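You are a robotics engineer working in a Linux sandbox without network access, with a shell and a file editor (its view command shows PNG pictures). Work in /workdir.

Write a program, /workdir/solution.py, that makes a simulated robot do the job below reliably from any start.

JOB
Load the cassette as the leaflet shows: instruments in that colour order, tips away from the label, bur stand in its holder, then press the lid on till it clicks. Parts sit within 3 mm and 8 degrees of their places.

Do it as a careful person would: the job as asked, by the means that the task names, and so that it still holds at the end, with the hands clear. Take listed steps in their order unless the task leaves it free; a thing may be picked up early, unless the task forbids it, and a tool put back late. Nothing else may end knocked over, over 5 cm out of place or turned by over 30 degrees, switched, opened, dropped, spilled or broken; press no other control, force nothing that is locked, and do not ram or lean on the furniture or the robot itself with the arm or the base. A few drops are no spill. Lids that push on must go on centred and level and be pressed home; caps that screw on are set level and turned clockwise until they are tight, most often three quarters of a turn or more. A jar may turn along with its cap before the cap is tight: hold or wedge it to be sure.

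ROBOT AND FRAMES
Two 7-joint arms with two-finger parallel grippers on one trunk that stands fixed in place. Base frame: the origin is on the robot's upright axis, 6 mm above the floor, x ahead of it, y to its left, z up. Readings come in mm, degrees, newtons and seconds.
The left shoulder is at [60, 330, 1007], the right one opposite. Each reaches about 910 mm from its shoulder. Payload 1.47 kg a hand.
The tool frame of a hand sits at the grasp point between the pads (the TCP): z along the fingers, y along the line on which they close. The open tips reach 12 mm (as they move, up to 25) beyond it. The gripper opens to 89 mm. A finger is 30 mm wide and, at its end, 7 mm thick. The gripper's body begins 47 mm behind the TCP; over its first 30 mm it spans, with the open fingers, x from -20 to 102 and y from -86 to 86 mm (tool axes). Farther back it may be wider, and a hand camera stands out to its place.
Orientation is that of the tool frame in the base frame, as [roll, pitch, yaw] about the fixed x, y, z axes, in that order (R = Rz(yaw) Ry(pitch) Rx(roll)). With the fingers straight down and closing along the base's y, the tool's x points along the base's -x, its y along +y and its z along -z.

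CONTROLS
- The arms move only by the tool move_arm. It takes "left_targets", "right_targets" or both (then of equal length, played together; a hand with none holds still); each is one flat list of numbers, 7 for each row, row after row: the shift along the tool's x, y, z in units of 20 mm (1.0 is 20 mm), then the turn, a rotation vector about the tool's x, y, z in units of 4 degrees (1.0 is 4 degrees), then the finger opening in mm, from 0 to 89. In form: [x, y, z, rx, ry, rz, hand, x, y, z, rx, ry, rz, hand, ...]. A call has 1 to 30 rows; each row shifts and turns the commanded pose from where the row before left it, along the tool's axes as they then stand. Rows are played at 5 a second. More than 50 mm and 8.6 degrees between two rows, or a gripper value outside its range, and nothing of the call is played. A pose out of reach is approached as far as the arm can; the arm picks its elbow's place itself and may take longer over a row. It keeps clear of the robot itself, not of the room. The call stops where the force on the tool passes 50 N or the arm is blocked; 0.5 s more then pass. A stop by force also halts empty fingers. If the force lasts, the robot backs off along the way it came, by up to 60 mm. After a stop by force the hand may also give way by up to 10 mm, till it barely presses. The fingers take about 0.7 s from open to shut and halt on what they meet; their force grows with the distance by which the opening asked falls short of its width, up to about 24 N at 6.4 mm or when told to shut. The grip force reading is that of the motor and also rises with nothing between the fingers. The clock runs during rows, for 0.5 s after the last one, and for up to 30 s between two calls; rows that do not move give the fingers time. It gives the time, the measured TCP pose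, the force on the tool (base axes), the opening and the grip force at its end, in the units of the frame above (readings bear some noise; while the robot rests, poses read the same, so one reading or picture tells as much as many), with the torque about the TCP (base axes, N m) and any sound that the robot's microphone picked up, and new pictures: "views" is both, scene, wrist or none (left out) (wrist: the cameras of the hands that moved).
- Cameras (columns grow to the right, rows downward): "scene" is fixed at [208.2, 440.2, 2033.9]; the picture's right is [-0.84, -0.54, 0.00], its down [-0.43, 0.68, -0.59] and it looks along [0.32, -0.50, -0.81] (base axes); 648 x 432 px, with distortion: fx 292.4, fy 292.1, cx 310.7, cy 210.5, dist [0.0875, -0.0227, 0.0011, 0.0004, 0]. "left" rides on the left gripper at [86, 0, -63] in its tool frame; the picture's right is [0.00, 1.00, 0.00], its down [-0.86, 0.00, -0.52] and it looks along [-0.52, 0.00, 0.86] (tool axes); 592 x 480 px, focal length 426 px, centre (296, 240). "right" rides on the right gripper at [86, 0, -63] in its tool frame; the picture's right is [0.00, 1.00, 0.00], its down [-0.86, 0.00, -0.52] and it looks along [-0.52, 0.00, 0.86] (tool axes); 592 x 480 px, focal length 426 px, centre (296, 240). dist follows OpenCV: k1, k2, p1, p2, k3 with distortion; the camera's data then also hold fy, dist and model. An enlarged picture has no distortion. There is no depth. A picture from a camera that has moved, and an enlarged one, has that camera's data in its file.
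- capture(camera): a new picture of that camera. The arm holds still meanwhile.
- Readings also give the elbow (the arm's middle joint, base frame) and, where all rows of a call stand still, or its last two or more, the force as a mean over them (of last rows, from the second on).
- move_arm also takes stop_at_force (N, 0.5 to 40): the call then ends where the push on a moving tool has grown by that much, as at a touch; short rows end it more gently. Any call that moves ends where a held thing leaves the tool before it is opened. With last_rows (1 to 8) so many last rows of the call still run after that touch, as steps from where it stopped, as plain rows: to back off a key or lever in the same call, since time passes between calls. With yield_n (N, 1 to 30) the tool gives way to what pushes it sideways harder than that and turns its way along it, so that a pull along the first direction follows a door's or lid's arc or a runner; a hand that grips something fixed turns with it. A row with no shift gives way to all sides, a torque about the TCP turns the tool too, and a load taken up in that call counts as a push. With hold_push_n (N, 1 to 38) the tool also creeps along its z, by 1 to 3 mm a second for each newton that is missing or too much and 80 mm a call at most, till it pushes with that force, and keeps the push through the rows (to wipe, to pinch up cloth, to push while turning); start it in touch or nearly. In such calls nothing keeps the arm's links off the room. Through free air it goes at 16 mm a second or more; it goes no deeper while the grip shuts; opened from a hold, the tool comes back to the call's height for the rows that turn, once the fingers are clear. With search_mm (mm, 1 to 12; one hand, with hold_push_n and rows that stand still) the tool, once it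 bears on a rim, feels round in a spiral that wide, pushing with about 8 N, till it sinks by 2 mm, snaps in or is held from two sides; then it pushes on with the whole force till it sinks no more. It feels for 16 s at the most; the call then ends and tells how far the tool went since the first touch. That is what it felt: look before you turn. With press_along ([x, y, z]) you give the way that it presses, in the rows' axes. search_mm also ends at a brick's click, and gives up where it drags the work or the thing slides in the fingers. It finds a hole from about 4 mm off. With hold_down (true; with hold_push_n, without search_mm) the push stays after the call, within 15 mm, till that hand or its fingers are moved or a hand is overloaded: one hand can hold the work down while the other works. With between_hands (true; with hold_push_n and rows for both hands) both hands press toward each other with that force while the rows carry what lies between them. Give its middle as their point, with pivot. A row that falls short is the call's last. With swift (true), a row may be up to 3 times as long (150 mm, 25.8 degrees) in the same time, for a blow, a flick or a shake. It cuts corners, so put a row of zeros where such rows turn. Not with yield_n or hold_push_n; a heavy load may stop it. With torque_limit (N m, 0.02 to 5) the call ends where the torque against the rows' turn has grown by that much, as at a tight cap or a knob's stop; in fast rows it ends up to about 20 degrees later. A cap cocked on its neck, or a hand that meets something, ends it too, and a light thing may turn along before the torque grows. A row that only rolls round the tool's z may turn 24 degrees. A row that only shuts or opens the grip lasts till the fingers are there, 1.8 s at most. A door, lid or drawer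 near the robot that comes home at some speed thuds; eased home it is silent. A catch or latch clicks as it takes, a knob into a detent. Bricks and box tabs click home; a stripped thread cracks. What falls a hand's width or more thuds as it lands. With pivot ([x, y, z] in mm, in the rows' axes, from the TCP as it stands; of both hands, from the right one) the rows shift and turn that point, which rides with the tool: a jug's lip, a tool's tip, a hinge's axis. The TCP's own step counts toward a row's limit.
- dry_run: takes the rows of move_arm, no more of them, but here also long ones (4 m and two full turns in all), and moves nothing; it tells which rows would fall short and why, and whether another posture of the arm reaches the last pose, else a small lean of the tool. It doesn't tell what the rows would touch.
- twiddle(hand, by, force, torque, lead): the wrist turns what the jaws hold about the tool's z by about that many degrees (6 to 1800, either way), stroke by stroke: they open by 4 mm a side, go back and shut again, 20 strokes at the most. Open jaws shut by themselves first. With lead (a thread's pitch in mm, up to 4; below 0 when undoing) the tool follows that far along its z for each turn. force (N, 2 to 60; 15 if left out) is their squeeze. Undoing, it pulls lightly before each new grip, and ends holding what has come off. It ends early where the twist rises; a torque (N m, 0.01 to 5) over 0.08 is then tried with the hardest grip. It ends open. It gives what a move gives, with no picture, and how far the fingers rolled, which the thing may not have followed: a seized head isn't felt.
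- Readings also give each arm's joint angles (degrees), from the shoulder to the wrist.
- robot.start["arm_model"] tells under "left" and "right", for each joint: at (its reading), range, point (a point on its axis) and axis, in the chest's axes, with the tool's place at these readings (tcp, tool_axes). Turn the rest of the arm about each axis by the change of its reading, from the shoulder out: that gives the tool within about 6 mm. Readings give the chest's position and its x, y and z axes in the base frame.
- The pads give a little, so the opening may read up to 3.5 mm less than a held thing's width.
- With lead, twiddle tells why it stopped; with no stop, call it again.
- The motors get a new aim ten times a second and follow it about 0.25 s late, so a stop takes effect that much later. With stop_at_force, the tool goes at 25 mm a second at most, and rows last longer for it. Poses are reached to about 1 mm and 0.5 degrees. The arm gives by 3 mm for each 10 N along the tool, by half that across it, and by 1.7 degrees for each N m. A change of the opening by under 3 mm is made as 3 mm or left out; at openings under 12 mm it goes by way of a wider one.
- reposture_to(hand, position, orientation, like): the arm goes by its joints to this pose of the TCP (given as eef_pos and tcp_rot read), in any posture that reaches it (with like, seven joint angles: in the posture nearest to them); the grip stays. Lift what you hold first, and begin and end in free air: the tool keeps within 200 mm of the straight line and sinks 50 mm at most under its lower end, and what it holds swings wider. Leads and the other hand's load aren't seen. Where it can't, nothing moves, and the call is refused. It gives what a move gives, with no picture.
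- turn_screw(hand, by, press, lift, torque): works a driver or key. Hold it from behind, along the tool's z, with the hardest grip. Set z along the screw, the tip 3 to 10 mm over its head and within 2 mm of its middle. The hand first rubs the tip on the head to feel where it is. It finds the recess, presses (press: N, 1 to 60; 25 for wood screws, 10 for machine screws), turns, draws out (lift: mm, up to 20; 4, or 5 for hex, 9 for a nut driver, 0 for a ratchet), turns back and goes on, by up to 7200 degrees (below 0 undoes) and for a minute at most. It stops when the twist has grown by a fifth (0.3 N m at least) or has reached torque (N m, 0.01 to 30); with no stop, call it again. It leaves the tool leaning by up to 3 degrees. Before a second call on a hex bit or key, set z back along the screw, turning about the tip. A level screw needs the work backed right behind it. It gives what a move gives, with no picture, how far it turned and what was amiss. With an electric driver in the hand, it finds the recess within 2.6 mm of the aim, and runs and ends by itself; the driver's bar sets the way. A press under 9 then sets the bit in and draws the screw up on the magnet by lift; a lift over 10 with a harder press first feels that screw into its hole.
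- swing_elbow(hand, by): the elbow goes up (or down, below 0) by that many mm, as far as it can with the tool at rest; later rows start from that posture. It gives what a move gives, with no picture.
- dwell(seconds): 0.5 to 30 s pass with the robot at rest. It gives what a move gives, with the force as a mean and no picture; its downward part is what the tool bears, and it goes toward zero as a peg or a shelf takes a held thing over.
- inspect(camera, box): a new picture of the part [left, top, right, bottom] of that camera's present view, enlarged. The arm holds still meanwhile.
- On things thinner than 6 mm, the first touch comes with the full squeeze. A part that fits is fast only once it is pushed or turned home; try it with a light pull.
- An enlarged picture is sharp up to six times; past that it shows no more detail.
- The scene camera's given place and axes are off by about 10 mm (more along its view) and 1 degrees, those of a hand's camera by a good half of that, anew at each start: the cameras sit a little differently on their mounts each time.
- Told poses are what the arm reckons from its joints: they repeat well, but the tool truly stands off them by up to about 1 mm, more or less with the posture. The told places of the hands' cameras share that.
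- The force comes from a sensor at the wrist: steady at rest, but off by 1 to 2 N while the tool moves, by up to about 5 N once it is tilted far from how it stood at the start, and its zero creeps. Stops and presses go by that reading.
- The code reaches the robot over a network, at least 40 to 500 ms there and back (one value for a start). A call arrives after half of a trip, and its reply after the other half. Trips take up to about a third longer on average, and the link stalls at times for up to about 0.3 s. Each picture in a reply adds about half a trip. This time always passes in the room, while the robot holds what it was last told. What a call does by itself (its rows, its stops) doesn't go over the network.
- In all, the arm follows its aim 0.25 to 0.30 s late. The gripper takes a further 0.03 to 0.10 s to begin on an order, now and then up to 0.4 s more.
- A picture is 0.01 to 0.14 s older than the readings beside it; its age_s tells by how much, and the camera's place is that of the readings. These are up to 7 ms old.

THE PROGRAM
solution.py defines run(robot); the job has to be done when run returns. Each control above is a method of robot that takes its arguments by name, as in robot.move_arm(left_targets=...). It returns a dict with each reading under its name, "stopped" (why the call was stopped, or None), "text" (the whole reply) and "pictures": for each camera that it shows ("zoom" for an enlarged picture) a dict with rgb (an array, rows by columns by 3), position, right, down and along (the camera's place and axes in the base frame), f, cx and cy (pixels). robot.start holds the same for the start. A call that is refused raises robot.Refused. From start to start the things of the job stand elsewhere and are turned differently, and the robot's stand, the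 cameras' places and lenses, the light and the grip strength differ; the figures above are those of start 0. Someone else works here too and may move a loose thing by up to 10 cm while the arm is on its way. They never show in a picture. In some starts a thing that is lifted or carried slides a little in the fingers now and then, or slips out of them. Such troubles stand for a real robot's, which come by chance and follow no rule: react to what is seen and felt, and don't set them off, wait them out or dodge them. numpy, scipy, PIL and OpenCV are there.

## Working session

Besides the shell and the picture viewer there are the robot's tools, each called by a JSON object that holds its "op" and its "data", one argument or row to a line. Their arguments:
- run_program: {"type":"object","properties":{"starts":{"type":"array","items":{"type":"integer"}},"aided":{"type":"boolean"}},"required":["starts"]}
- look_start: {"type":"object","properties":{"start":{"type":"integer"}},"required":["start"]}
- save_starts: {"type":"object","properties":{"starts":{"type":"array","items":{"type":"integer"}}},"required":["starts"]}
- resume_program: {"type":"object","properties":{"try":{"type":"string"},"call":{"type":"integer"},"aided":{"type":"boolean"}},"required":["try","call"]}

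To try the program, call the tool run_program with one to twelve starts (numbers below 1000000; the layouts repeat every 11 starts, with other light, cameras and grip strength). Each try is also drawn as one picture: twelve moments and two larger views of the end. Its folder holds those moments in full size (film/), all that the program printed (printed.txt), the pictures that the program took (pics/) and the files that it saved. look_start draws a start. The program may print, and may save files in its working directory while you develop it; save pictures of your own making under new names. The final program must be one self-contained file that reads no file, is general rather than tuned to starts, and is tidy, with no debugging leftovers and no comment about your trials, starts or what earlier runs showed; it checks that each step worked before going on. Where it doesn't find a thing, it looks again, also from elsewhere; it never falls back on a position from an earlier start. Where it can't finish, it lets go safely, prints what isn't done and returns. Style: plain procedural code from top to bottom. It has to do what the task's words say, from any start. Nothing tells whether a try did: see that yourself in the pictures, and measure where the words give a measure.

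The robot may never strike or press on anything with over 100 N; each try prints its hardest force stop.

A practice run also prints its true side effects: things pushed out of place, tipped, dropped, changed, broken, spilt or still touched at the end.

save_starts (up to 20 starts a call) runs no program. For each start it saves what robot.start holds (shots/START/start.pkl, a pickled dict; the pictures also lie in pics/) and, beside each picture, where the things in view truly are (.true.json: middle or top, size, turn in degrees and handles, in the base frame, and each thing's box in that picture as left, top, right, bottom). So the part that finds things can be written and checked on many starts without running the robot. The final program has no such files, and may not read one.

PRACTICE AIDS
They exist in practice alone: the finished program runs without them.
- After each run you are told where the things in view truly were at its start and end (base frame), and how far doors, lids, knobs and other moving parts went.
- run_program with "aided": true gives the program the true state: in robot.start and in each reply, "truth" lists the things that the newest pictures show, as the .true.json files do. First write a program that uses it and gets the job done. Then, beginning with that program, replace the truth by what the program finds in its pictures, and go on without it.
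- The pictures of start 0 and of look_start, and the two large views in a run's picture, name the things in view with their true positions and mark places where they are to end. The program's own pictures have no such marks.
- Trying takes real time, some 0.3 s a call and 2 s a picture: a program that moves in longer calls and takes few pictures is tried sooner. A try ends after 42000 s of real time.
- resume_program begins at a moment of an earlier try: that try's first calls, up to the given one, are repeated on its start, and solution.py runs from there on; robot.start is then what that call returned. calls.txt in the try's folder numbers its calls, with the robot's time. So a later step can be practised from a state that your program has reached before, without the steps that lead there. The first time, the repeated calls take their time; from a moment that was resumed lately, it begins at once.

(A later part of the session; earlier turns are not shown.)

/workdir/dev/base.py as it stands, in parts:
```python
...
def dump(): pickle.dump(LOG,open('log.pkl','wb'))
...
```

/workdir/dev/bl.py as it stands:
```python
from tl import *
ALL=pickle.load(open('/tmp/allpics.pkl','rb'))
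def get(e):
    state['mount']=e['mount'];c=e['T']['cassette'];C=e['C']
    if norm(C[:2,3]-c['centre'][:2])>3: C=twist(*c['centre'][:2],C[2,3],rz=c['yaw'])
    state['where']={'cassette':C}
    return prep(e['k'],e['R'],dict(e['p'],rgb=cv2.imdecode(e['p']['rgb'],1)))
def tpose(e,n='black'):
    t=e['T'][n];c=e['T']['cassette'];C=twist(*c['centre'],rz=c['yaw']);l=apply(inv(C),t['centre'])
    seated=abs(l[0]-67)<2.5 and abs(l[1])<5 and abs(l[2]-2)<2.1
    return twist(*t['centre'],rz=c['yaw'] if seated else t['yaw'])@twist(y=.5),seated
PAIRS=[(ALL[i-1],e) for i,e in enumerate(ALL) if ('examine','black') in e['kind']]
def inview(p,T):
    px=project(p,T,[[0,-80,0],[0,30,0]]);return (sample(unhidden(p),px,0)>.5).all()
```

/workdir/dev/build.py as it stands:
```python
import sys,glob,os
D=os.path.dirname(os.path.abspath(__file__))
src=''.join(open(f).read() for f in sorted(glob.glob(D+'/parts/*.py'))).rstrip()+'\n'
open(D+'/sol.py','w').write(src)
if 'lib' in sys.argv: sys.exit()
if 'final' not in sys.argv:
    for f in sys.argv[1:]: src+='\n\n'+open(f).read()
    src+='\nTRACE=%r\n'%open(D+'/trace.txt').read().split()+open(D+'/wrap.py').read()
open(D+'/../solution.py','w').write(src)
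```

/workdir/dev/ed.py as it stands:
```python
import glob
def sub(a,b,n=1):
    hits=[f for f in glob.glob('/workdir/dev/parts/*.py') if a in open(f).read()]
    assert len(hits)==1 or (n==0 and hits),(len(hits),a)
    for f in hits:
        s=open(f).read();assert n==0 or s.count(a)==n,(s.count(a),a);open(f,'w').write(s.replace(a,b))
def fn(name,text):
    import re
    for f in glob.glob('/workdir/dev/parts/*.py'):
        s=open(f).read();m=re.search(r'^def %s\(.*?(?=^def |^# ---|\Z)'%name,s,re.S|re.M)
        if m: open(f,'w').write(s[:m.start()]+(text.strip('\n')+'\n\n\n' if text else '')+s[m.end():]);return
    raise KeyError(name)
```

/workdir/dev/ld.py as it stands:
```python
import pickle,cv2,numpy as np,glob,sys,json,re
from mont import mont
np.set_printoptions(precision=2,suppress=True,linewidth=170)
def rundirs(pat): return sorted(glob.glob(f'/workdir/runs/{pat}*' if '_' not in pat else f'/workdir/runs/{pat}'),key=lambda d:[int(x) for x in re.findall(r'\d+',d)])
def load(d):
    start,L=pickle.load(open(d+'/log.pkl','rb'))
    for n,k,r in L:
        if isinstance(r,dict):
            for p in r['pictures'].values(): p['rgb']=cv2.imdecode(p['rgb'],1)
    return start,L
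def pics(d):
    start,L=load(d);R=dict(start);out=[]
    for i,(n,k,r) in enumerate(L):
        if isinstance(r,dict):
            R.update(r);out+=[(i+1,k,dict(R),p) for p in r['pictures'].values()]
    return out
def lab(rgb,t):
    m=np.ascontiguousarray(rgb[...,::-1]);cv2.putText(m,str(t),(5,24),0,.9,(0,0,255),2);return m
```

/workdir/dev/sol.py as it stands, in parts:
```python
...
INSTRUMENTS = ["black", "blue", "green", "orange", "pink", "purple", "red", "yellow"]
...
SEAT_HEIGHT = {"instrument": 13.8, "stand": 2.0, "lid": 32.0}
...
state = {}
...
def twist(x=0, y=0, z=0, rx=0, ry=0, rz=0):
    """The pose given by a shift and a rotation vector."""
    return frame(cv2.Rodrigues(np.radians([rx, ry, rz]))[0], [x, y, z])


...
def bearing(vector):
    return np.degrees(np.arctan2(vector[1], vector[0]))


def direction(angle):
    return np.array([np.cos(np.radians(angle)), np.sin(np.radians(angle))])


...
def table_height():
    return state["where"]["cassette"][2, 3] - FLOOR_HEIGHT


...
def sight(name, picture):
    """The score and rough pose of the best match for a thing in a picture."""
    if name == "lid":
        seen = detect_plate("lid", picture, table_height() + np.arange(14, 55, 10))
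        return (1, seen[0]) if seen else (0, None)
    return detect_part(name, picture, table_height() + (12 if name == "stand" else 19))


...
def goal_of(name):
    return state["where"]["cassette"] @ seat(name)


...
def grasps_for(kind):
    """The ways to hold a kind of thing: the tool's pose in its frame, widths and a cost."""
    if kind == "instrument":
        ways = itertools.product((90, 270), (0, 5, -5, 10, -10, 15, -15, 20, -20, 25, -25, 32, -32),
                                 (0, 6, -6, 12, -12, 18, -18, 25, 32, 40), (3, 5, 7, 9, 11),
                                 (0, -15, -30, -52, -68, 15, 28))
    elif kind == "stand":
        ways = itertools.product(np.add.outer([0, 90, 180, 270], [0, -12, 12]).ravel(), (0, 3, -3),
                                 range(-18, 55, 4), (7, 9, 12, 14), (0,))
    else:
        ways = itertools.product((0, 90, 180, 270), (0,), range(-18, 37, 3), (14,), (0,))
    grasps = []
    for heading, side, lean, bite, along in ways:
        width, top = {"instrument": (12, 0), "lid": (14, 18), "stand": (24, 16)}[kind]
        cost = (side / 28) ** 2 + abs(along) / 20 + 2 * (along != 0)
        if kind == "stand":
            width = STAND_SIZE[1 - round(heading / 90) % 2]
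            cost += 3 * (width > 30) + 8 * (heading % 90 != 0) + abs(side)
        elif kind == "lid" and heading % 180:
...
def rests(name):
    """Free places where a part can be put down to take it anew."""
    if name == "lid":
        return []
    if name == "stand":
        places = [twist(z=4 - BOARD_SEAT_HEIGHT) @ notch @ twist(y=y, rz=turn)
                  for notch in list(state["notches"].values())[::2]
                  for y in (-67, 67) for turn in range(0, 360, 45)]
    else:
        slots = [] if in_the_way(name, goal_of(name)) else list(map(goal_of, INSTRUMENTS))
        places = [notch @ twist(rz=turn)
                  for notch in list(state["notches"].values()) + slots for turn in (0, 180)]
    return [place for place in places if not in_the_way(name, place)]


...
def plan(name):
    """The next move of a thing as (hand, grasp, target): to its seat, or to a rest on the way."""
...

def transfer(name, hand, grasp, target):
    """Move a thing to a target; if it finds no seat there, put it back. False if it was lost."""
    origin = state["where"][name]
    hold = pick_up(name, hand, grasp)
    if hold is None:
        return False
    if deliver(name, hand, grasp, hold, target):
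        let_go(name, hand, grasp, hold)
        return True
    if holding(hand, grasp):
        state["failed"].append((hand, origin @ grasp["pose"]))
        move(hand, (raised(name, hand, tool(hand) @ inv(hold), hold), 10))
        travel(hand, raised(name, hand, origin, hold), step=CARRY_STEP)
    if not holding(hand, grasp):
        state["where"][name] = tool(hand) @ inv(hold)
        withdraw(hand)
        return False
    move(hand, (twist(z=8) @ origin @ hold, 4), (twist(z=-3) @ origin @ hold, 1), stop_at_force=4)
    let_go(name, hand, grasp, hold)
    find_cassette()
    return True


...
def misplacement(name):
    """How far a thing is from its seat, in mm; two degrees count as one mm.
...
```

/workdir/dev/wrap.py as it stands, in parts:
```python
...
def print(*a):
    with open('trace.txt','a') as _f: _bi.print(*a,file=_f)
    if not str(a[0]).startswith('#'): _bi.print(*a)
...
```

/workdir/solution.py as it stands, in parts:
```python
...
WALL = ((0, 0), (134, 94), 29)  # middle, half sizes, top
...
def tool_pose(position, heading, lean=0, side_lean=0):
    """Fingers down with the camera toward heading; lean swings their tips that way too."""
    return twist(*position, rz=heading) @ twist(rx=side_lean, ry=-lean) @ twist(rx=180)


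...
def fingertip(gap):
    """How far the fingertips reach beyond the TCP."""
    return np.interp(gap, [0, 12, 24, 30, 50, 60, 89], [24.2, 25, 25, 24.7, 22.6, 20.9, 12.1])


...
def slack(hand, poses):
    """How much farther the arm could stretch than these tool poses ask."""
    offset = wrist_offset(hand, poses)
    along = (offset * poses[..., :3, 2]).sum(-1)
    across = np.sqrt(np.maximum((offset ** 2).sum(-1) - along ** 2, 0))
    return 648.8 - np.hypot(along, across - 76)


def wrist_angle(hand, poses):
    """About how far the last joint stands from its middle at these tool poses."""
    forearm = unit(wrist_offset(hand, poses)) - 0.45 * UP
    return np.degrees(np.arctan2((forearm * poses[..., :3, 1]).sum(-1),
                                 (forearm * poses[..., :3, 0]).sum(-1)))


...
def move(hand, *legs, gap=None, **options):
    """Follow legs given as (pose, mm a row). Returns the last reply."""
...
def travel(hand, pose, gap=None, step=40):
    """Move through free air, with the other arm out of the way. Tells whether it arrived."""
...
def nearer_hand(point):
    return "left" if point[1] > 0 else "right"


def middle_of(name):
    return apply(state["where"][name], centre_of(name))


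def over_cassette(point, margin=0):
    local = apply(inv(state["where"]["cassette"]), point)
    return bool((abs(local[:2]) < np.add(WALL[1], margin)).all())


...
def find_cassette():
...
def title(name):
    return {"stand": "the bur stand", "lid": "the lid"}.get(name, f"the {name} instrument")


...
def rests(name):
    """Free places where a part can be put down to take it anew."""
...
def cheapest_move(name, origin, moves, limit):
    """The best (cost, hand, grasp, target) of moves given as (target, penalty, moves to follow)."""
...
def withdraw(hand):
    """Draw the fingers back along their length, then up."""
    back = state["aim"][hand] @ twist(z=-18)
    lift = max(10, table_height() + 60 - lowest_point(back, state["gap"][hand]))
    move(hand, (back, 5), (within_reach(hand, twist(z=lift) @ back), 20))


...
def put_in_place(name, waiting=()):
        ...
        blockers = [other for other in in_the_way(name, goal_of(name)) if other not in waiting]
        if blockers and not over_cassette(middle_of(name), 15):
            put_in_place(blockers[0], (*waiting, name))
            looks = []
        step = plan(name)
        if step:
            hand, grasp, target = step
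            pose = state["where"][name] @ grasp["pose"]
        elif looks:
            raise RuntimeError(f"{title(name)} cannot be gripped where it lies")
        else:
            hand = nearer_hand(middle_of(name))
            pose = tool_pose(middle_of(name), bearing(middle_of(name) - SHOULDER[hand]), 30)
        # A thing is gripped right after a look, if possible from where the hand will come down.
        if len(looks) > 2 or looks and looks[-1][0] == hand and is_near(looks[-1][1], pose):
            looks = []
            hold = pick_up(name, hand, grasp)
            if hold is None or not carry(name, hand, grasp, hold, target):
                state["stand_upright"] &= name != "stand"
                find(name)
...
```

```bash
cd /workdir/dev; cat > t24.py <<'EOF'
from bl import *
import time
LAY={}
for e in ALL: LAY.setdefault(int(e['run'].split('start')[1])%11,{}) 
for e in ALL:
    L=LAY[int(e['run'].split('start')[1])%11]
    if L.setdefault('run',e['run'])==e['run']:
        for k,t in e['T'].items(): L.setdefault(k,t)
pickle.dump(LAY,open('/tmp/lay.pkl','wb'))
for k in sorted(LAY): print(k,LAY[k]['run'],[(n,LAY[k][n]['centre'][:2],LAY[k][n]['yaw']) for n in('cassette','stand','lid')])
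print(LAY[0]['board'],LAY[0]['tray'])
EOF
python3 t24.py
cat > t25.py <<'EOF'
from tl import *
LAY=pickle.load(open('/tmp/lay.pkl','rb'))
state['grasps']={k:grasps_for(k) for k in SEAT_HEIGHT};state['order']='blue yellow green orange red purple pink black'.split()
def box(t,m=0): return ((t['centre'][0],t['centre'][1]),(t['size'][0]+m,t['size'][1]+m),t['yaw'])
def setup(L,dz):
    tz=L['cassette']['centre'][2]-16.5;tz=742+dz
    P=lambda n,z:twist(*L[n]['centre'][:2],tz+z,rz=L[n]['yaw'])
    W={n:P(n,19.5) for n in INSTRUMENTS}
    onb=cv2.rotatedRectangleIntersection(box(L['stand']),box(L['board']))[0]
    W.update(cassette=P('cassette',5),stand=P('stand',4 if onb else 0),lid=P('lid',16))
    state.update(where=W,notches={n:W[n] for n in INSTRUMENTS},failed=[],rested=[])
    poses = np.array([W[name] for name in INSTRUMENTS]);along = np.median(poses[:, :2, 0] * np.sign(poses[:, :1, 0]), axis=0)
    state["board"] = twist(*np.median(poses[:, :2, 3], axis=0), table_height(), rz=bearing(along))
def sim(names):
    out=''
    for n in state['order']+['stand','lid']:
        if n not in names: state['where'][n]=goal_of(n);continue
        state['rested']=[]
        for k in range(5):
            s=plan(n)
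            if not s: return out+' FAIL '+n
            state['where'][n]=s[2]
            if misplacement(n)<1: break
            state['rested'].append(n)
        else: return out+' LOOP '+n
        out+=str(k+1)
    return out
def moved(rng,lay,what):
    for _ in range(200):
        L={k:dict(v) if isinstance(v,dict) else v for k,v in LAY[lay].items()};t=L[what];d=rng.uniform(50,100)*direction(rng.uniform(0,360))
        t['centre']=[t['centre'][0]+d[0],t['centre'][1]+d[1],t['centre'][2]];t['yaw']+=rng.uniform(-1,1)*(10 if what!='stand' else 30)
        oth={'cassette':['board','tray','leaflet'],'stand':['cassette','leaflet','board'],'lid':['cassette','leaflet']}[what]
        if not any(cv2.rotatedRectangleIntersection(box(t,6),box(L[o]))[0] for o in oth) and cv2.boxPoints(box(t))[:,0].min()>480: return L
if __name__=='__main__':
  what=sys.argv[1];rng=np.random.default_rng(int(sys.argv[2]))
  for i in range(int(sys.argv[3])):
    L=moved(rng,i%11,what)
    if not L: continue
    setup(L,rng.uniform(-10,10));t=time.time()
    r=sim(INSTRUMENTS+['stand','lid'] if what=='cassette' else [what])
    print(i%11,np.round(L[what]['centre'][:2]),round(L[what]['yaw']),r,'%.0fs'%(time.time()-t),flush=True)
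EOF
(timeout 560 python3 t25.py cassette 0 33 > /tmp/c0.txt &) ; timeout 280 python3 t25.py stand 0 66 > /tmp/s0.txt; timeout 100 python3 t25.py lid 0 44 > /tmp/l0.txt; wc -l /tmp/?0.txt; grep "FAIL\|LOOP" /tmp/s0.txt /tmp/l0.txt; sleep 200; cat /tmp/c0.txt
```

```text
0 011_start0 [('cassette', [686.0, 114.0], 8.0), ('stand', [909.0, -173.0], 30.0), ('lid', [661.0, 386.0], 4.0)]
1 016_start1 [('cassette', [704.0, 165.0], 176.0), ('stand', [826.0, -54.0], -171.0), ('lid', [649.0, 430.0], -5.0)]
2 011_start2 [('cassette', [689.0, 23.0], -95.0), ('stand', [835.0, -255.0], 0.0), ('lid', [691.0, 328.0], 16.0)]
3 016_start3 [('cassette', [696.0, -94.0], -111.0), ('stand', [803.0, -409.0], -6.0), ('lid', [736.0, 234.0], -6.0)]
4 013_start4 [('cassette', [696.0, -103.0], -95.0), ('stand', [831.0, -350.0], -173.0), ('lid', [742.0, 190.0], 6.0)]
5 015_start5 [('cassette', [688.0, 0.0], -103.0), ('stand', [809.0, -307.0], 1.0), ('lid', [721.0, 324.0], -17.0)]
6 016_start6 [('cassette', [682.0, 16.0], 172.0), ('stand', [919.0, -246.0], 75.0), ('lid', [707.0, 343.0], -6.0)]
7 016_start7 [('cassette', [729.0, -64.0], -78.0), ('stand', [912.0, -380.0], -148.0), ('lid', [750.0, 234.0], -4.0)]
8 015_start8 [('cassette', [687.0, 14.0], -26.0), ('stand', [808.0, -312.0], 176.0), ('lid', [752.0, 301.0], -11.0)]
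9 016_start9 [('cassette', [674.0, -42.0], -102.0), ('stand', [923.0, -346.0], -158.0), ('lid', [702.0, 242.0], -6.0)]
10 016_start10 [('cassette', [684.0, -69.0], 166.0), ('stand', [856.0, -336.0], 162.0), ('lid', [717.0, 177.0], -3.0)]
{'name': 'white instrument board', 'centre': [685.0, -200.0, 745.0], 'size': [215.0, 315.0, 21.0], 'yaw': -88.0, 'tilt': 0, 'foot_top_z': [734.0, 755.0]} {'name': 'blue lid board', 'centre': [661.0, 386.0, 739.0], 'size': [215.0, 315.0, 10.0], 'yaw': -86.0, 'tilt': 0, 'foot_top_z': [734.0, 744.0]}
  11 /tmp/c0.txt
  44 /tmp/l0.txt
  66 /tmp/s0.txt
 121 total
/tmp/s0.txt:0 [ 929. -220.] 55  FAIL stand 1s
/tmp/s0.txt:6 [ 948. -291.] 49  FAIL stand 1s
/tmp/s0.txt:7 [ 982. -395.] -144  FAIL stand 1s
/tmp/s0.txt:7 [ 977. -336.] -155  FAIL stand 1s
/tmp/s0.txt:9 [ 996. -401.] -153  FAIL stand 1s
/tmp/s0.txt:7 [ 981. -402.] -176  FAIL stand 1s
/tmp/s0.txt:0 [ 946. -234.] 1  FAIL stand 1s
/tmp/s0.txt:6 [ 983. -256.] 67  FAIL stand 1s
/tmp/s0.txt:9 [ 971. -397.] -162  FAIL stand 1s
/tmp/s0.txt:0 [ 931. -126.] 46  FAIL stand 1s
/tmp/s0.txt:7 [ 954. -347.] -127  FAIL stand 1s
/tmp/s0.txt:9 [ 968. -430.] -137  FAIL stand 1s
/tmp/s0.txt:6 [1010. -269.] 47  FAIL stand 1s
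/tmp/l0.txt:3 [774. 189.] -5  FAIL lid 0s
/tmp/l0.txt:3 [804. 201.] -15  FAIL lid 0s
0 [706.  67.] 16 1111222211 15s
1 [697. 114.] 170 1211121111 2s
2 [788.  11.] -91 1111121111 3s
3 [631. -40.] -118 1111111111 1s
4 [ 782. -141.] -98 111111111 FAIL lid 1s
5 [633. -37.] -106 1111111111 1s
6 [696. 110.] 174 2211121121 4s
7 [674. -46.] -72 1111111121 1s
8 [741.  56.] -23 1111111121 10s
9 [743. -62.] -102 1111111111 1s
10 [765. -71.] 175  FAIL blue 1s
0 [719.  76.] 18 1121222211 15s
1 [761. 155.] 184 1221221111 3s
2 [775.  32.] -90 1111121111 3s
3 [784. -55.] -104 1111111111 2s
4 [635. -74.] -86 1111111111 1s
5 [731.  43.] -107 2111121111 2s
6 [627.  50.] 178 1111121121 4s
7 [696. -26.] -86 1111111111 1s
8 [728. -34.] -18 1111111111 10s
9 [741. -44.] -106 1111111111 1s
10 [ 771. -113.] 171  FAIL blue 1s
0 [725. 162.] 11 1221222221 13s
1 [658. 201.] 184 1221221111 4s
2 [754.  63.] -85 1111121111 3s
3 [760. -67.] -106 1111111111 0s
4 [613. -82.] -95 1111111111 1s
5 [640. -26.] -109 1111111111 1s
6 [756.  11.] 166  FAIL blue 1s
7 [640. -53.] -72 1111111121 1s
8 [714.  58.] -18 1111111121 11s
9 [618. -70.] -104 1111111111 1s
10 [ 754. -119.] 163 1111111111 1s
```

```bash
cd /workdir/dev; python3 - <<'EOF'
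from bl import *
last={}
for e in ALL:
    for n,t in e['T'].items():
        k=(e['run'],n)
        if n in('cassette','board','tray','teal','stand','lid') :
            if k in last and last[k] is not None and norm(np.subtract(t['centre'],last[k]['centre']))>15:
                if n not in('stand','lid') or abs(t['centre'][2]-last[k]['centre'][2])<1.5 and norm(np.subtract(t['centre'],last[k]['centre']))<105: print(k,e['call'],last[k]['centre'],last[k].get('yaw'),t['centre'],t.get('yaw'))
                last[k]=None
            elif k not in last: last[k]=t
EOF
python3 - <<'EOF'
from ed import *
sub('''        ways = itertools.product((90, 270), (0, 5, -5, 10, -10, 15, -15, 20, -20, 25, -25, 32, -32),
                                 (0, 6, -6, 12, -12, 18, -18, 25, 32, 40), (3, 5, 7, 9, 11),
                                 (0, -15, -30, -52, -68, 15, 28))''','''        sides = [0, *np.outer([5, 10, 15, 20, 25, 32, 39, 46], [1, -1]).ravel()]
        ways = itertools.product((90, 270), sides, (0, 6, -6, 12, -12, 18, -18, 25, 32, 40),
                                 (3, 5, 7, 9, 11), (0, -15, -30, -52, -68, 15, 28))''')
sub("range(-18, 37, 3), (14,), (0,))","range(-18, 49, 3), (14,), (0,))")
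sub('''    if name == "lid":
        return []
    if name == "stand":
        places''','''    if name == "lid":  # crosswise on the cassette's walls
        places = [goal_of(name) @ twist(z=9, rz=turn) for turn in range(0, 360, 30) if turn % 180]
    elif name == "stand":
        places''')
sub("Free places where a part can","Free places where a thing can")
EOF
cat > t26.py <<'EOF'
from t25 import *
def case(lay,what,xy,yaw):
    L={k:dict(v) if isinstance(v,dict) else v for k,v in LAY[lay].items()};L[what].update(centre=[*xy,0],yaw=yaw);setup(L,0);t=time.time()
    return sim(INSTRUMENTS+['stand','lid'] if what=='cassette' else [what]),round(time.time()-t)
if __name__=='__main__':
  for c in[(3,'lid',(774,189),-5),(3,'lid',(804,201),-15),(8,'lid',(850,301),-11),(4,'cassette',(782,-141),-98),(10,'cassette',(765,-71),175),(10,'cassette',(771,-113),171),(6,'cassette',(756,11),166),(6,'cassette',(780,11),175),(7,'cassette',(828,-64),-78),(0,'cassette',(760,94),8)]: print(c,case(*c),flush=True)
  for yaw in range(0,91,15):
    print(yaw,[(d,case(7,'stand',(60+np.sqrt(d*d-252**2),-330),yaw)[0][:2]) for d in(880,890,900,910,920,930)])
EOF
python3 t26.py
```

```text
('013_start0', 'stand') 344 [909.0, -173.0, 747.0] 30.0 [878.0, -236.0, 747.0] 34.0
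('016_start2', 'cassette') 33 [689.0, 23.0, 763.0] -95.0 [752.0, 49.0, 763.0] -102.0
('016_start7', 'cassette') 33 [729.0, -64.0, 765.0] -78.0 [817.0, -84.0, 765.0] -77.0
('016_start8', 'cassette') 17 [687.0, 14.0, 750.0] -26.0 [643.0, 64.0, 750.0] -26.0
('016_start9', 'stand') 224 [923.0, -346.0, 760.0] -158.0 [879.0, -380.0, 760.0] -154.0
(3, 'lid', (774, 189), -5) ('2', 0)
(3, 'lid', (804, 201), -15) ('2', 0)
(8, 'lid', (850, 301), -11) ('1', 0)
(4, 'cassette', (782, -141), -98) ('1111111111', 1)
(10, 'cassette', (765, -71), 175) (' FAIL blue', 1)
(10, 'cassette', (771, -113), 171) (' FAIL blue', 1)
(6, 'cassette', (756, 11), 166) (' FAIL blue', 1)
(6, 'cassette', (780, 11), 175) (' FAIL blue', 1)
(7, 'cassette', (828, -64), -78) ('1111111122', 7)
(0, 'cassette', (760, 94), 8) ('122222 FAIL pink', 16)
0 [(880, '1'), (890, '2'), (900, '2'), (910, '2'), (920, '2'), (930, ' F')]
15 [(880, '1'), (890, '1'), (900, '2'), (910, '2'), (920, '2'), (930, ' F')]
30 [(880, '2'), (890, '2'), (900, '2'), (910, '2'), (920, ' F'), (930, ' F')]
45 [(880, '2'), (890, '2'), (900, '2'), (910, ' F'), (920, ' F'), (930, ' F')]
60 [(880, '2'), (890, '2'), (900, '2'), (910, '2'), (920, ' F'), (930, ' F')]
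75 [(880, '2'), (890, '2'), (900, '2'), (910, '2'), (920, '2'), (930, ' F')]
90 [(880, '2'), (890, '2'), (900, '2'), (910, '2'), (920, '2'), (930, ' F')]
```

```bash
cd /workdir/dev; python3 - <<'EOF'
from ed import *
sub('''        sides = [0, *np.outer([5, 10, 15, 20, 25, 32, 39, 46], [1, -1]).ravel()]
''','''        sides = [0, *np.outer([5, 10, 15, 20, 25, 32], [1, -1]).ravel()]
''')
sub('''def transfer(''','''def draw_cassette_nearer():
    """Hook the near wall of a cassette that stands far out and pull. Tells whether it came."""
    cassette = state["where"]["cassette"]
    hand = nearer_hand(cassette[:3, 3])
    to_robot = -cassette[0, :2]
    distances = np.subtract(WALL[1], 12) / (abs(to_robot) + 1e-6)
    spot = [*distances.min() * to_robot, WALL[2] - 7 + fingertip(0)]
    pose = min((cassette @ tool_pose(spot, heading - 90 * distances.argmin()) for heading in (90, 270)),
               key=lambda one: abs(wrist_angle(hand, one)))
    if cassette[0, 3] < 700 or slack(hand, pose) < 4 or not travel(hand, twist(z=40) @ pose, 0):
        return False
    if not move(hand, (pose, 4), stop_at_force=4)["stopped"]:
        move(hand, (twist(-48) @ pose, 3), stop_at_force=15)
        move(hand, (twist(3) @ state["aim"][hand], 2))
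    withdraw(hand)
    find_cassette()
    return middle_of("cassette")[0] < cassette[0, 3] - 10


def transfer(''')
sub('''        elif looks:
            raise RuntimeError(f"{title(name)} cannot be gripped where it lies")
        else:
''','''        elif looks and not draw_cassette_nearer():
            raise RuntimeError(f"{title(name)} cannot be gripped where it lies")
        else:
''')
EOF
cat > hook1.py <<'EOF'
_survey=survey
def survey():
    _survey()
    import inspect
    src=inspect.getsource(draw_cassette_nearer) if False else None
    for _ in range(2): print('DRAW',draw_cassette_nearer(),middle_of('cassette'))
_plan=plan;_once=[]
def plan(name):
    if name=='lid' and not over_cassette(middle_of('lid')):
        home=[(goal_of(name)@twist(rz=t),0,None) for t in(0,180)]
        return cheapest_move(name,state['where'][name],[(r,7,home) for r in rests(name)[:1]],70)[1:]
    return _plan(name)
EOF
python3 build.py hook1.py; sed -i 's/cassette\[0, 3\] < 700/cassette[0, 3] < 640/' ../solution.py
```

```text
(no output)
```

{"op": "run_program", "data": {
  "starts": [7,22],
  "aided": true
}}

```text
start 7: the program ran to its end; ended at 622 s after 333 calls; force stops 0; side effects: none; picture: runs/018_start7/film.png
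truly, at the start (base frame, mm): open instrument cassette middle [729.0, -64.0, 765.0], turned -78.0 degrees; blue mouth mirror middle [719.0, -351.0, 767.0], turned 175.0 degrees; yellow dental probe middle [627.0, -342.0, 767.0], turned -5.0 degrees; green gum probe middle [781.0, -356.0, 767.0], turned 175.0 degrees; orange spoon excavator middle [565.0, -336.0, 768.0], turned 175.0 degrees; red filling plugger middle [658.0, -347.0, 768.0], turned -5.0 degrees; purple ball burnisher middle [750.0, -355.0, 768.0], turned -5.0 degrees; pink hand scaler middle [596.0, -339.0, 768.0], turned 175.0 degrees; black cement spatula middle [689.0, -348.0, 768.0], turned 175.0 degrees; gold bur stand middle [912.0, -380.0, 761.0], turned -148.0 degrees; cassette lid middle [750.0, 234.0, 767.0], turned -4.0 degrees; white instrument board middle [698.0, -348.0, 759.0], turned -95.0 degrees
truly, at the end (base frame, mm): open instrument cassette middle [608.0, -74.0, 765.0], turned -75.0 degrees; blue mouth mirror middle [585.0, 32.0, 766.0], turned -75.0 degrees; yellow dental probe middle [590.0, 7.0, 766.0], turned -75.0 degrees; green gum probe middle [597.0, -17.0, 766.0], turned -75.0 degrees; orange spoon excavator middle [601.0, -42.0, 767.0], turned -75.0 degrees; red filling plugger middle [606.0, -66.0, 767.0], turned -75.0 degrees; purple ball burnisher middle [612.0, -90.0, 767.0], turned -75.0 degrees; pink hand scaler middle [622.0, -113.0, 767.0], turned -75.0 degrees; black cement spatula middle [630.0, -137.0, 767.0], turned -74.0 degrees; gold bur stand middle [932.0, -471.0, 761.0], turned -148.0 degrees; cassette lid middle [750.0, 234.0, 767.0], turned -4.0 degrees; white instrument board middle [697.0, -349.0, 759.0], turned -95.0 degrees; teal t-shirt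 middle [884.0, 635.0, 750.0], its own corners (two of the hem, then the upper outer ends) [[621.0, 457.0, 750.0], [627.0, 822.0, 751.0], [1016.0, 907.0, 751.0], [1006.0, 358.0, 751.0]], the middle of its top edge [1108.0, 631.0, 750.0], 100% lying open
DRAW True [688.046703   -69.3311394  752.68937176]
DRAW True [648.01443105 -73.79819012 752.70353587]
Stopped: the bur stand cannot be gripped where it lies. Not done: loading the bur stand, closing the lid.
END t 621.6 calls 333 cpu 58

start 22: the program ran to its end; ended at 729 s after 332 calls; force stops 0; side effects: none; picture: runs/018_start22/film.png
truly, at the start (base frame, mm): open instrument cassette middle [686.0, 114.0, 766.0], turned 8.0 degrees; blue mouth mirror middle [707.0, -199.0, 768.0], turned -178.0 degrees; yellow dental probe middle [614.0, -203.0, 768.0], turned 2.0 degrees; green gum probe middle [769.0, -197.0, 768.0], turned -178.0 degrees; orange spoon excavator middle [552.0, -205.0, 769.0], turned -178.0 degrees; red filling plugger middle [645.0, -204.0, 769.0], turned 2.0 degrees; purple ball burnisher middle [738.0, -200.0, 769.0], turned 2.0 degrees; pink hand scaler middle [583.0, -205.0, 769.0], turned -178.0 degrees; black cement spatula middle [676.0, -201.0, 769.0], turned -178.0 degrees; gold bur stand middle [909.0, -173.0, 761.0], turned 30.0 degrees; cassette lid middle [661.0, 386.0, 768.0], turned 4.0 degrees; white instrument board middle [685.0, -200.0, 759.0], turned -88.0 degrees; blue lid board middle [661.0, 386.0, 754.0], turned -86.0 degrees
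truly, at the end (base frame, mm): open instrument cassette middle [603.0, 109.0, 766.0], turned 9.0 degrees; blue mouth mirror middle [497.0, 91.0, 767.0], turned 9.0 degrees; yellow dental probe middle [521.0, 95.0, 767.0], turned 9.0 degrees; green gum probe middle [546.0, 100.0, 767.0], turned 9.0 degrees; orange spoon excavator middle [571.0, 102.0, 768.0], turned 10.0 degrees; red filling plugger middle [595.0, 105.0, 768.0], turned 9.0 degrees; purple ball burnisher middle [621.0, 110.0, 768.0], turned 10.0 degrees; pink hand scaler middle [645.0, 116.0, 768.0], turned 9.0 degrees; black cement spatula middle [669.0, 120.0, 768.0], turned 10.0 degrees; gold bur stand middle [706.0, 126.0, 768.0], turned 9.0 degrees; cassette lid middle [603.0, 109.0, 788.0], turned 9.0 degrees; blue lid board middle [661.0, 386.0, 754.0], turned -86.0 degrees; teal t-shirt middle [778.0, 804.0, 751.0], its own corners (two of the hem, then the upper outer ends) [[533.0, 602.0, 751.0], [504.0, 965.0, 752.0], [883.0, 1088.0, 752.0], [926.0, 540.0, 752.0]], the middle of its top edge [1001.0, 822.0, 750.0], 100% lying open
DRAW True [644.23698083 111.21900472 754.20665209]
DRAW True [602.71036898 108.30713275 753.94018647]
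The cassette is loaded and its lid has clicked home.
END t 728.6 calls 332 cpu 50
```

```bash
cd /workdir/dev && ls && wc -l parts/*.py && cat parts/00_head.py parts/10_motion.py
```

```text
base.py
bl.py
build.py
cal0.py
ch1.py
chaos.py
col0.py
ed.py
ev.py
exp.py
exp1.py
geo0.py
geo1.py
hook1.py
kin.py
ld.py
lg.py
mkblack.py
mont.py
parts
reach.py
res.py
rp.py
sol.py
st.py
t1.py
t10.py
t11.py
t12.py
t13.py
t14.py
t15.py
t16.py
t17.py
t18.py
t19.py
t2.py
t20.py
t21.py
t22.py
t23.py
t24.py
t25.py
t26.py
t3.py
t4.py
t5.py
t6.py
t7.py
t8.py
t9.py
tl.py
tr.sh
trace.txt
vb.py
vf.py
vis0.py
vp.py
wrap.py
   93 parts/00_head.py
  142 parts/10_motion.py
  131 parts/20_pictures.py
  108 parts/30_plates.py
  189 parts/40_parts.py
   49 parts/45_leaflet.py
  259 parts/50_looking.py
  228 parts/60_plan.py
  145 parts/70_handle.py
  186 parts/80_job.py
 1530 total
"""Load the instrument cassette as its leaflet shows, then press the lid on.

Lengths are in mm, angles in degrees and poses are 4 x 4 matrices in the base frame.
"""
import itertools

import cv2
import numpy as np
from numpy.linalg import inv, norm
from scipy import ndimage
from scipy.optimize import least_squares
from scipy.spatial.transform import Rotation

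SIDE = {"left": 1, "right": -1}
SHOULDER = {hand: np.array([60.0, 330.0 * side, 1007.0]) for hand, side in SIDE.items()}
CAMERA_AT = np.array([86.0, 0.0, -63.0])
CAMERA_ALONG = np.array([-0.5166, 0.0, 0.8563])
OPEN = 89.0
WRIST_LIMIT = 150
UP = np.array([0.0, 0.0, 1.0])

# A finger as blocks: distance from its tip, thickness, half width.
FINGER = [(0, 7, 15), (8, 13.2, 15), (41, 23, 17), (52, 42, 20)]

# Colours as hue, its tolerance, and the least and greatest saturation.
COLOURS = {"blue": (219, 16, 0.52, 2), "yellow": (50, 13, 0.4, 2), "green": (135, 28, 0.35, 2),
           "orange": (25, 12, 0.45, 2), "red": (0, 12, 0.6, 2), "purple": (270, 26, 0.35, 2),
           "pink": (334, 20, 0.2, 0.62), "stand": (48, 17, 0.14, 2)}
INSTRUMENTS = ["black", "blue", "green", "orange", "pink", "purple", "red", "yellow"]

# An instrument's y runs along its axis toward the tip. The handle's outline is y and radius.
HANDLE = np.array([(-84, 3.9), (-80.7, 5.9), (-33, 5.9), (-24, 5.4), (-1, 5.4), (8, 5.9),
                   (38.5, 5.9), (41, 4.0)])
STAND_SIZE = (24, 50, 16)
BURS = np.array([(x, y, 25) for x in (-6, 6) for y in (-19, -9.5, 0, 9.5, 19)])  # their tips

# The cassette's frame lies on its floor, x toward the holder and y away from the label.
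# The lid's frame lies on its top plate.
FLOOR_HEIGHT = 5.0
HOLE_PITCH = 12.5
HOLE_ROWS = (-68, -45, 0, 45, 68)
WALL = ((0, 0), (134, 94), 29)  # middle, half sizes, top
HOLDER = ((104, 0), (14.5, 27.5), 7)
SLOTS = -108 + 25 * np.arange(8)
SEAT_HEIGHT = {"instrument": 13.8, "stand": 2.0, "lid": 32.0}
BOARD_SEAT_HEIGHT = 19.5  # of an instrument's axis above the table
CARRY_HEIGHT = 46  # of a load's lowest point above the table
CARRY_STEP = 16  # mm a row

state = {}


# ---------------------------------------------------------------- geometry

def frame(rotation, position):
    pose = np.eye(4)
    pose[:3, :3], pose[:3, 3] = rotation, position
    return pose


def twist(x=0, y=0, z=0, rx=0, ry=0, rz=0):
    """The pose given by a shift and a rotation vector."""
    return frame(cv2.Rodrigues(np.radians([rx, ry, rz]))[0], [x, y, z])


def apply(pose, points):
    return np.asarray(points, float) @ pose[:3, :3].T + pose[:3, 3]


def turn_of(pose):
    return Rotation.from_matrix(pose[:3, :3]).as_rotvec(degrees=True)


def bearing(vector):
    return np.degrees(np.arctan2(vector[1], vector[0]))


def direction(angle):
    return np.array([np.cos(np.radians(angle)), np.sin(np.radians(angle))])


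def wrap(angle):
    return (angle + 180) % 360 - 180


def unit(vectors):
    return vectors / (norm(vectors, axis=-1, keepdims=True) + 1e-12)


def grid(xs, ys, zs):
    return np.array(list(itertools.product(xs, ys, zs)), float)


# ---------------------------------------------------------------- moving the arms

def tool_pose(position, heading, lean=0, side_lean=0):
    """Fingers down with the camera toward heading; lean swings their tips that way too."""
    return twist(*position, rz=heading) @ twist(rx=side_lean, ry=-lean) @ twist(rx=180)


def tool_angles(pose):
    """The heading, lean and side lean of a tool pose."""
    leaning = unit(pose[:2, 2]) * np.degrees(np.arccos(np.clip(-pose[2, 2], -1, 1)))
    heading = bearing((twist(rx=-leaning[1], ry=leaning[0]) @ pose)[:, 0])
    return heading, leaning @ direction(heading), leaning @ direction(heading + 90)


def fingertip(gap):
    """How far the fingertips reach beyond the TCP."""
    return np.interp(gap, [0, 12, 24, 30, 50, 60, 89], [24.2, 25, 25, 24.7, 22.6, 20.9, 12.1])


def wrist_offset(hand, poses):
    return poses[..., :3, 3] - 247 * poses[..., :3, 2] - SHOULDER[hand]


def slack(hand, poses):
    """How much farther the arm could stretch than these tool poses ask."""
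    offset = wrist_offset(hand, poses)
    along = (offset * poses[..., :3, 2]).sum(-1)
    across = np.sqrt(np.maximum((offset ** 2).sum(-1) - along ** 2, 0))
    return 648.8 - np.hypot(along, across - 76)


def wrist_angle(hand, poses):
    """About how far the last joint stands from its middle at these tool poses."""
    forearm = unit(wrist_offset(hand, poses)) - 0.45 * UP
    return np.degrees(np.arctan2((forearm * poses[..., :3, 1]).sum(-1),
                                 (forearm * poses[..., :3, 0]).sum(-1)))


def within_reach(hand, pose, spare=6):
    """The pose, drawn toward the shoulder as far as the arm needs."""
    inward = unit(SHOULDER[hand][:2] - pose[:2, 3])
    for _ in range(4):
        pose = twist(*(inward * max(0, spare - slack(hand, pose)))) @ pose
    return pose


def call(control, **arguments):
    reply = getattr(state["robot"], control)(**arguments)
    state["reading"].update(reply)
    state["clicked"] |= any(word in str(reply.get("heard")) for word in ("click", "snap"))
    return reply


def reading(hand, name):
    return np.array(state["reading"][f"{hand}_{name}"], float)


def tool(hand):
    rotation = Rotation.from_euler("xyz", reading(hand, "tcp_rot"), degrees=True)
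    return frame(rotation.as_matrix(), reading(hand, "eef_pos"))


def is_at(hand, pose):
    error = inv(pose) @ tool(hand)
    return norm(error[:3, 3]) < 3.5 and norm(turn_of(error)) < 2


def waypoints(hand, start, goal, step):
    """A direct path on which a load stays level and turns the way round that the wrist allows."""
    ends = []
    for pose in (start, goal):
        heading, *leans = tool_angles(pose)
        expected = bearing(wrist_offset(hand, pose)) + wrist_angle(hand, pose)
        ends.append(np.r_[pose[:3, 3], expected + wrap(heading - expected), leans])
    change = ends[1] - ends[0]
    count = int(max(norm(change[:3]) / step, norm(change[3:]) / min(6.0, step))) + 1
    between = np.linspace(*ends, count + 1)[1:-1]
    return [within_reach(hand, tool_pose(v[:3], *v[3:]), 1) for v in between] + [goal]


def move(hand, *legs, gap=None, **options):
    """Follow legs given as (pose, mm a row). Returns the last reply."""
    if gap is not None:
        state["gap"][hand] = float(gap)
    path = [state["aim"][hand]]
    for pose, step in legs:
        path += waypoints(hand, path[-1], pose, step)
    steps = [inv(a) @ b for a, b in zip(path, path[1:])]
    rows = np.array([[*s[:3, 3] / 20, *turn_of(s) / 4, state["gap"][hand]] for s in steps])
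    for first in range(0, len(rows), 30):
        targets = {f"{hand}_targets": rows[first:first + 30].ravel().tolist()}
        reply = call("move_arm", **targets, **options)
        if reply["stopped"]:
            break
    # Rows are relative and their sum drifts, so the aim is drawn toward the measured pose.
    error = inv(tool(hand)) @ path[-1]
    trust = 0.4 if is_at(hand, path[-1]) and not reply["stopped"] else 0
    state["aim"][hand] = tool(hand) @ twist(*trust * np.r_[error[:3, 3], turn_of(error)])
    return reply


def set_gap(hand, gap, rows=3):
    return move(hand, *[(state["aim"][hand], 1)] * rows, gap=gap)


def parking_pose(hand):
    return tool_pose([560, 580 * SIDE[hand], 980], 30 * SIDE[hand])


def unfold(hand):
    """Go to the parking pose by the joints, into the posture with the elbow up."""
    pose = parking_pose(hand)
    angles = Rotation.from_matrix(pose[:3, :3]).as_euler("xyz", degrees=True)
    try:
        call("reposture_to", hand=hand, position=pose[:3, 3].tolist(),
             orientation=angles.tolist(), like=[-30, 30, 0, 80, 0, 70, 0])
    except state["robot"].Refused:
        move(hand, (pose, 40))
    state["aim"][hand] = pose if is_at(hand, pose) else tool(hand)


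def park(hand):
    if not is_at(hand, parking_pose(hand)):
        here = state["aim"][hand]
        raised = within_reach(hand, twist(z=max(0, 950 - here[2, 3])) @ here)
        move(hand, (raised, 40), (parking_pose(hand), 40))
    if not is_at(hand, parking_pose(hand)):
        unfold(hand)
    if norm(tool(hand)[:3, 3] - parking_pose(hand)[:3, 3]) > 60:
        raise RuntimeError(f"the {hand} arm cannot be moved out of the way")


def travel(hand, pose, gap=None, step=40):
    """Move through free air, with the other arm out of the way. Tells whether it arrived."""
    park("left" if hand == "right" else "right")
    for _ in range(2):
        reply = move(hand, (pose, step), (pose, step), gap=gap)
        if reply["stopped"] or is_at(hand, pose):
            break
    return is_at(hand, pose)
```

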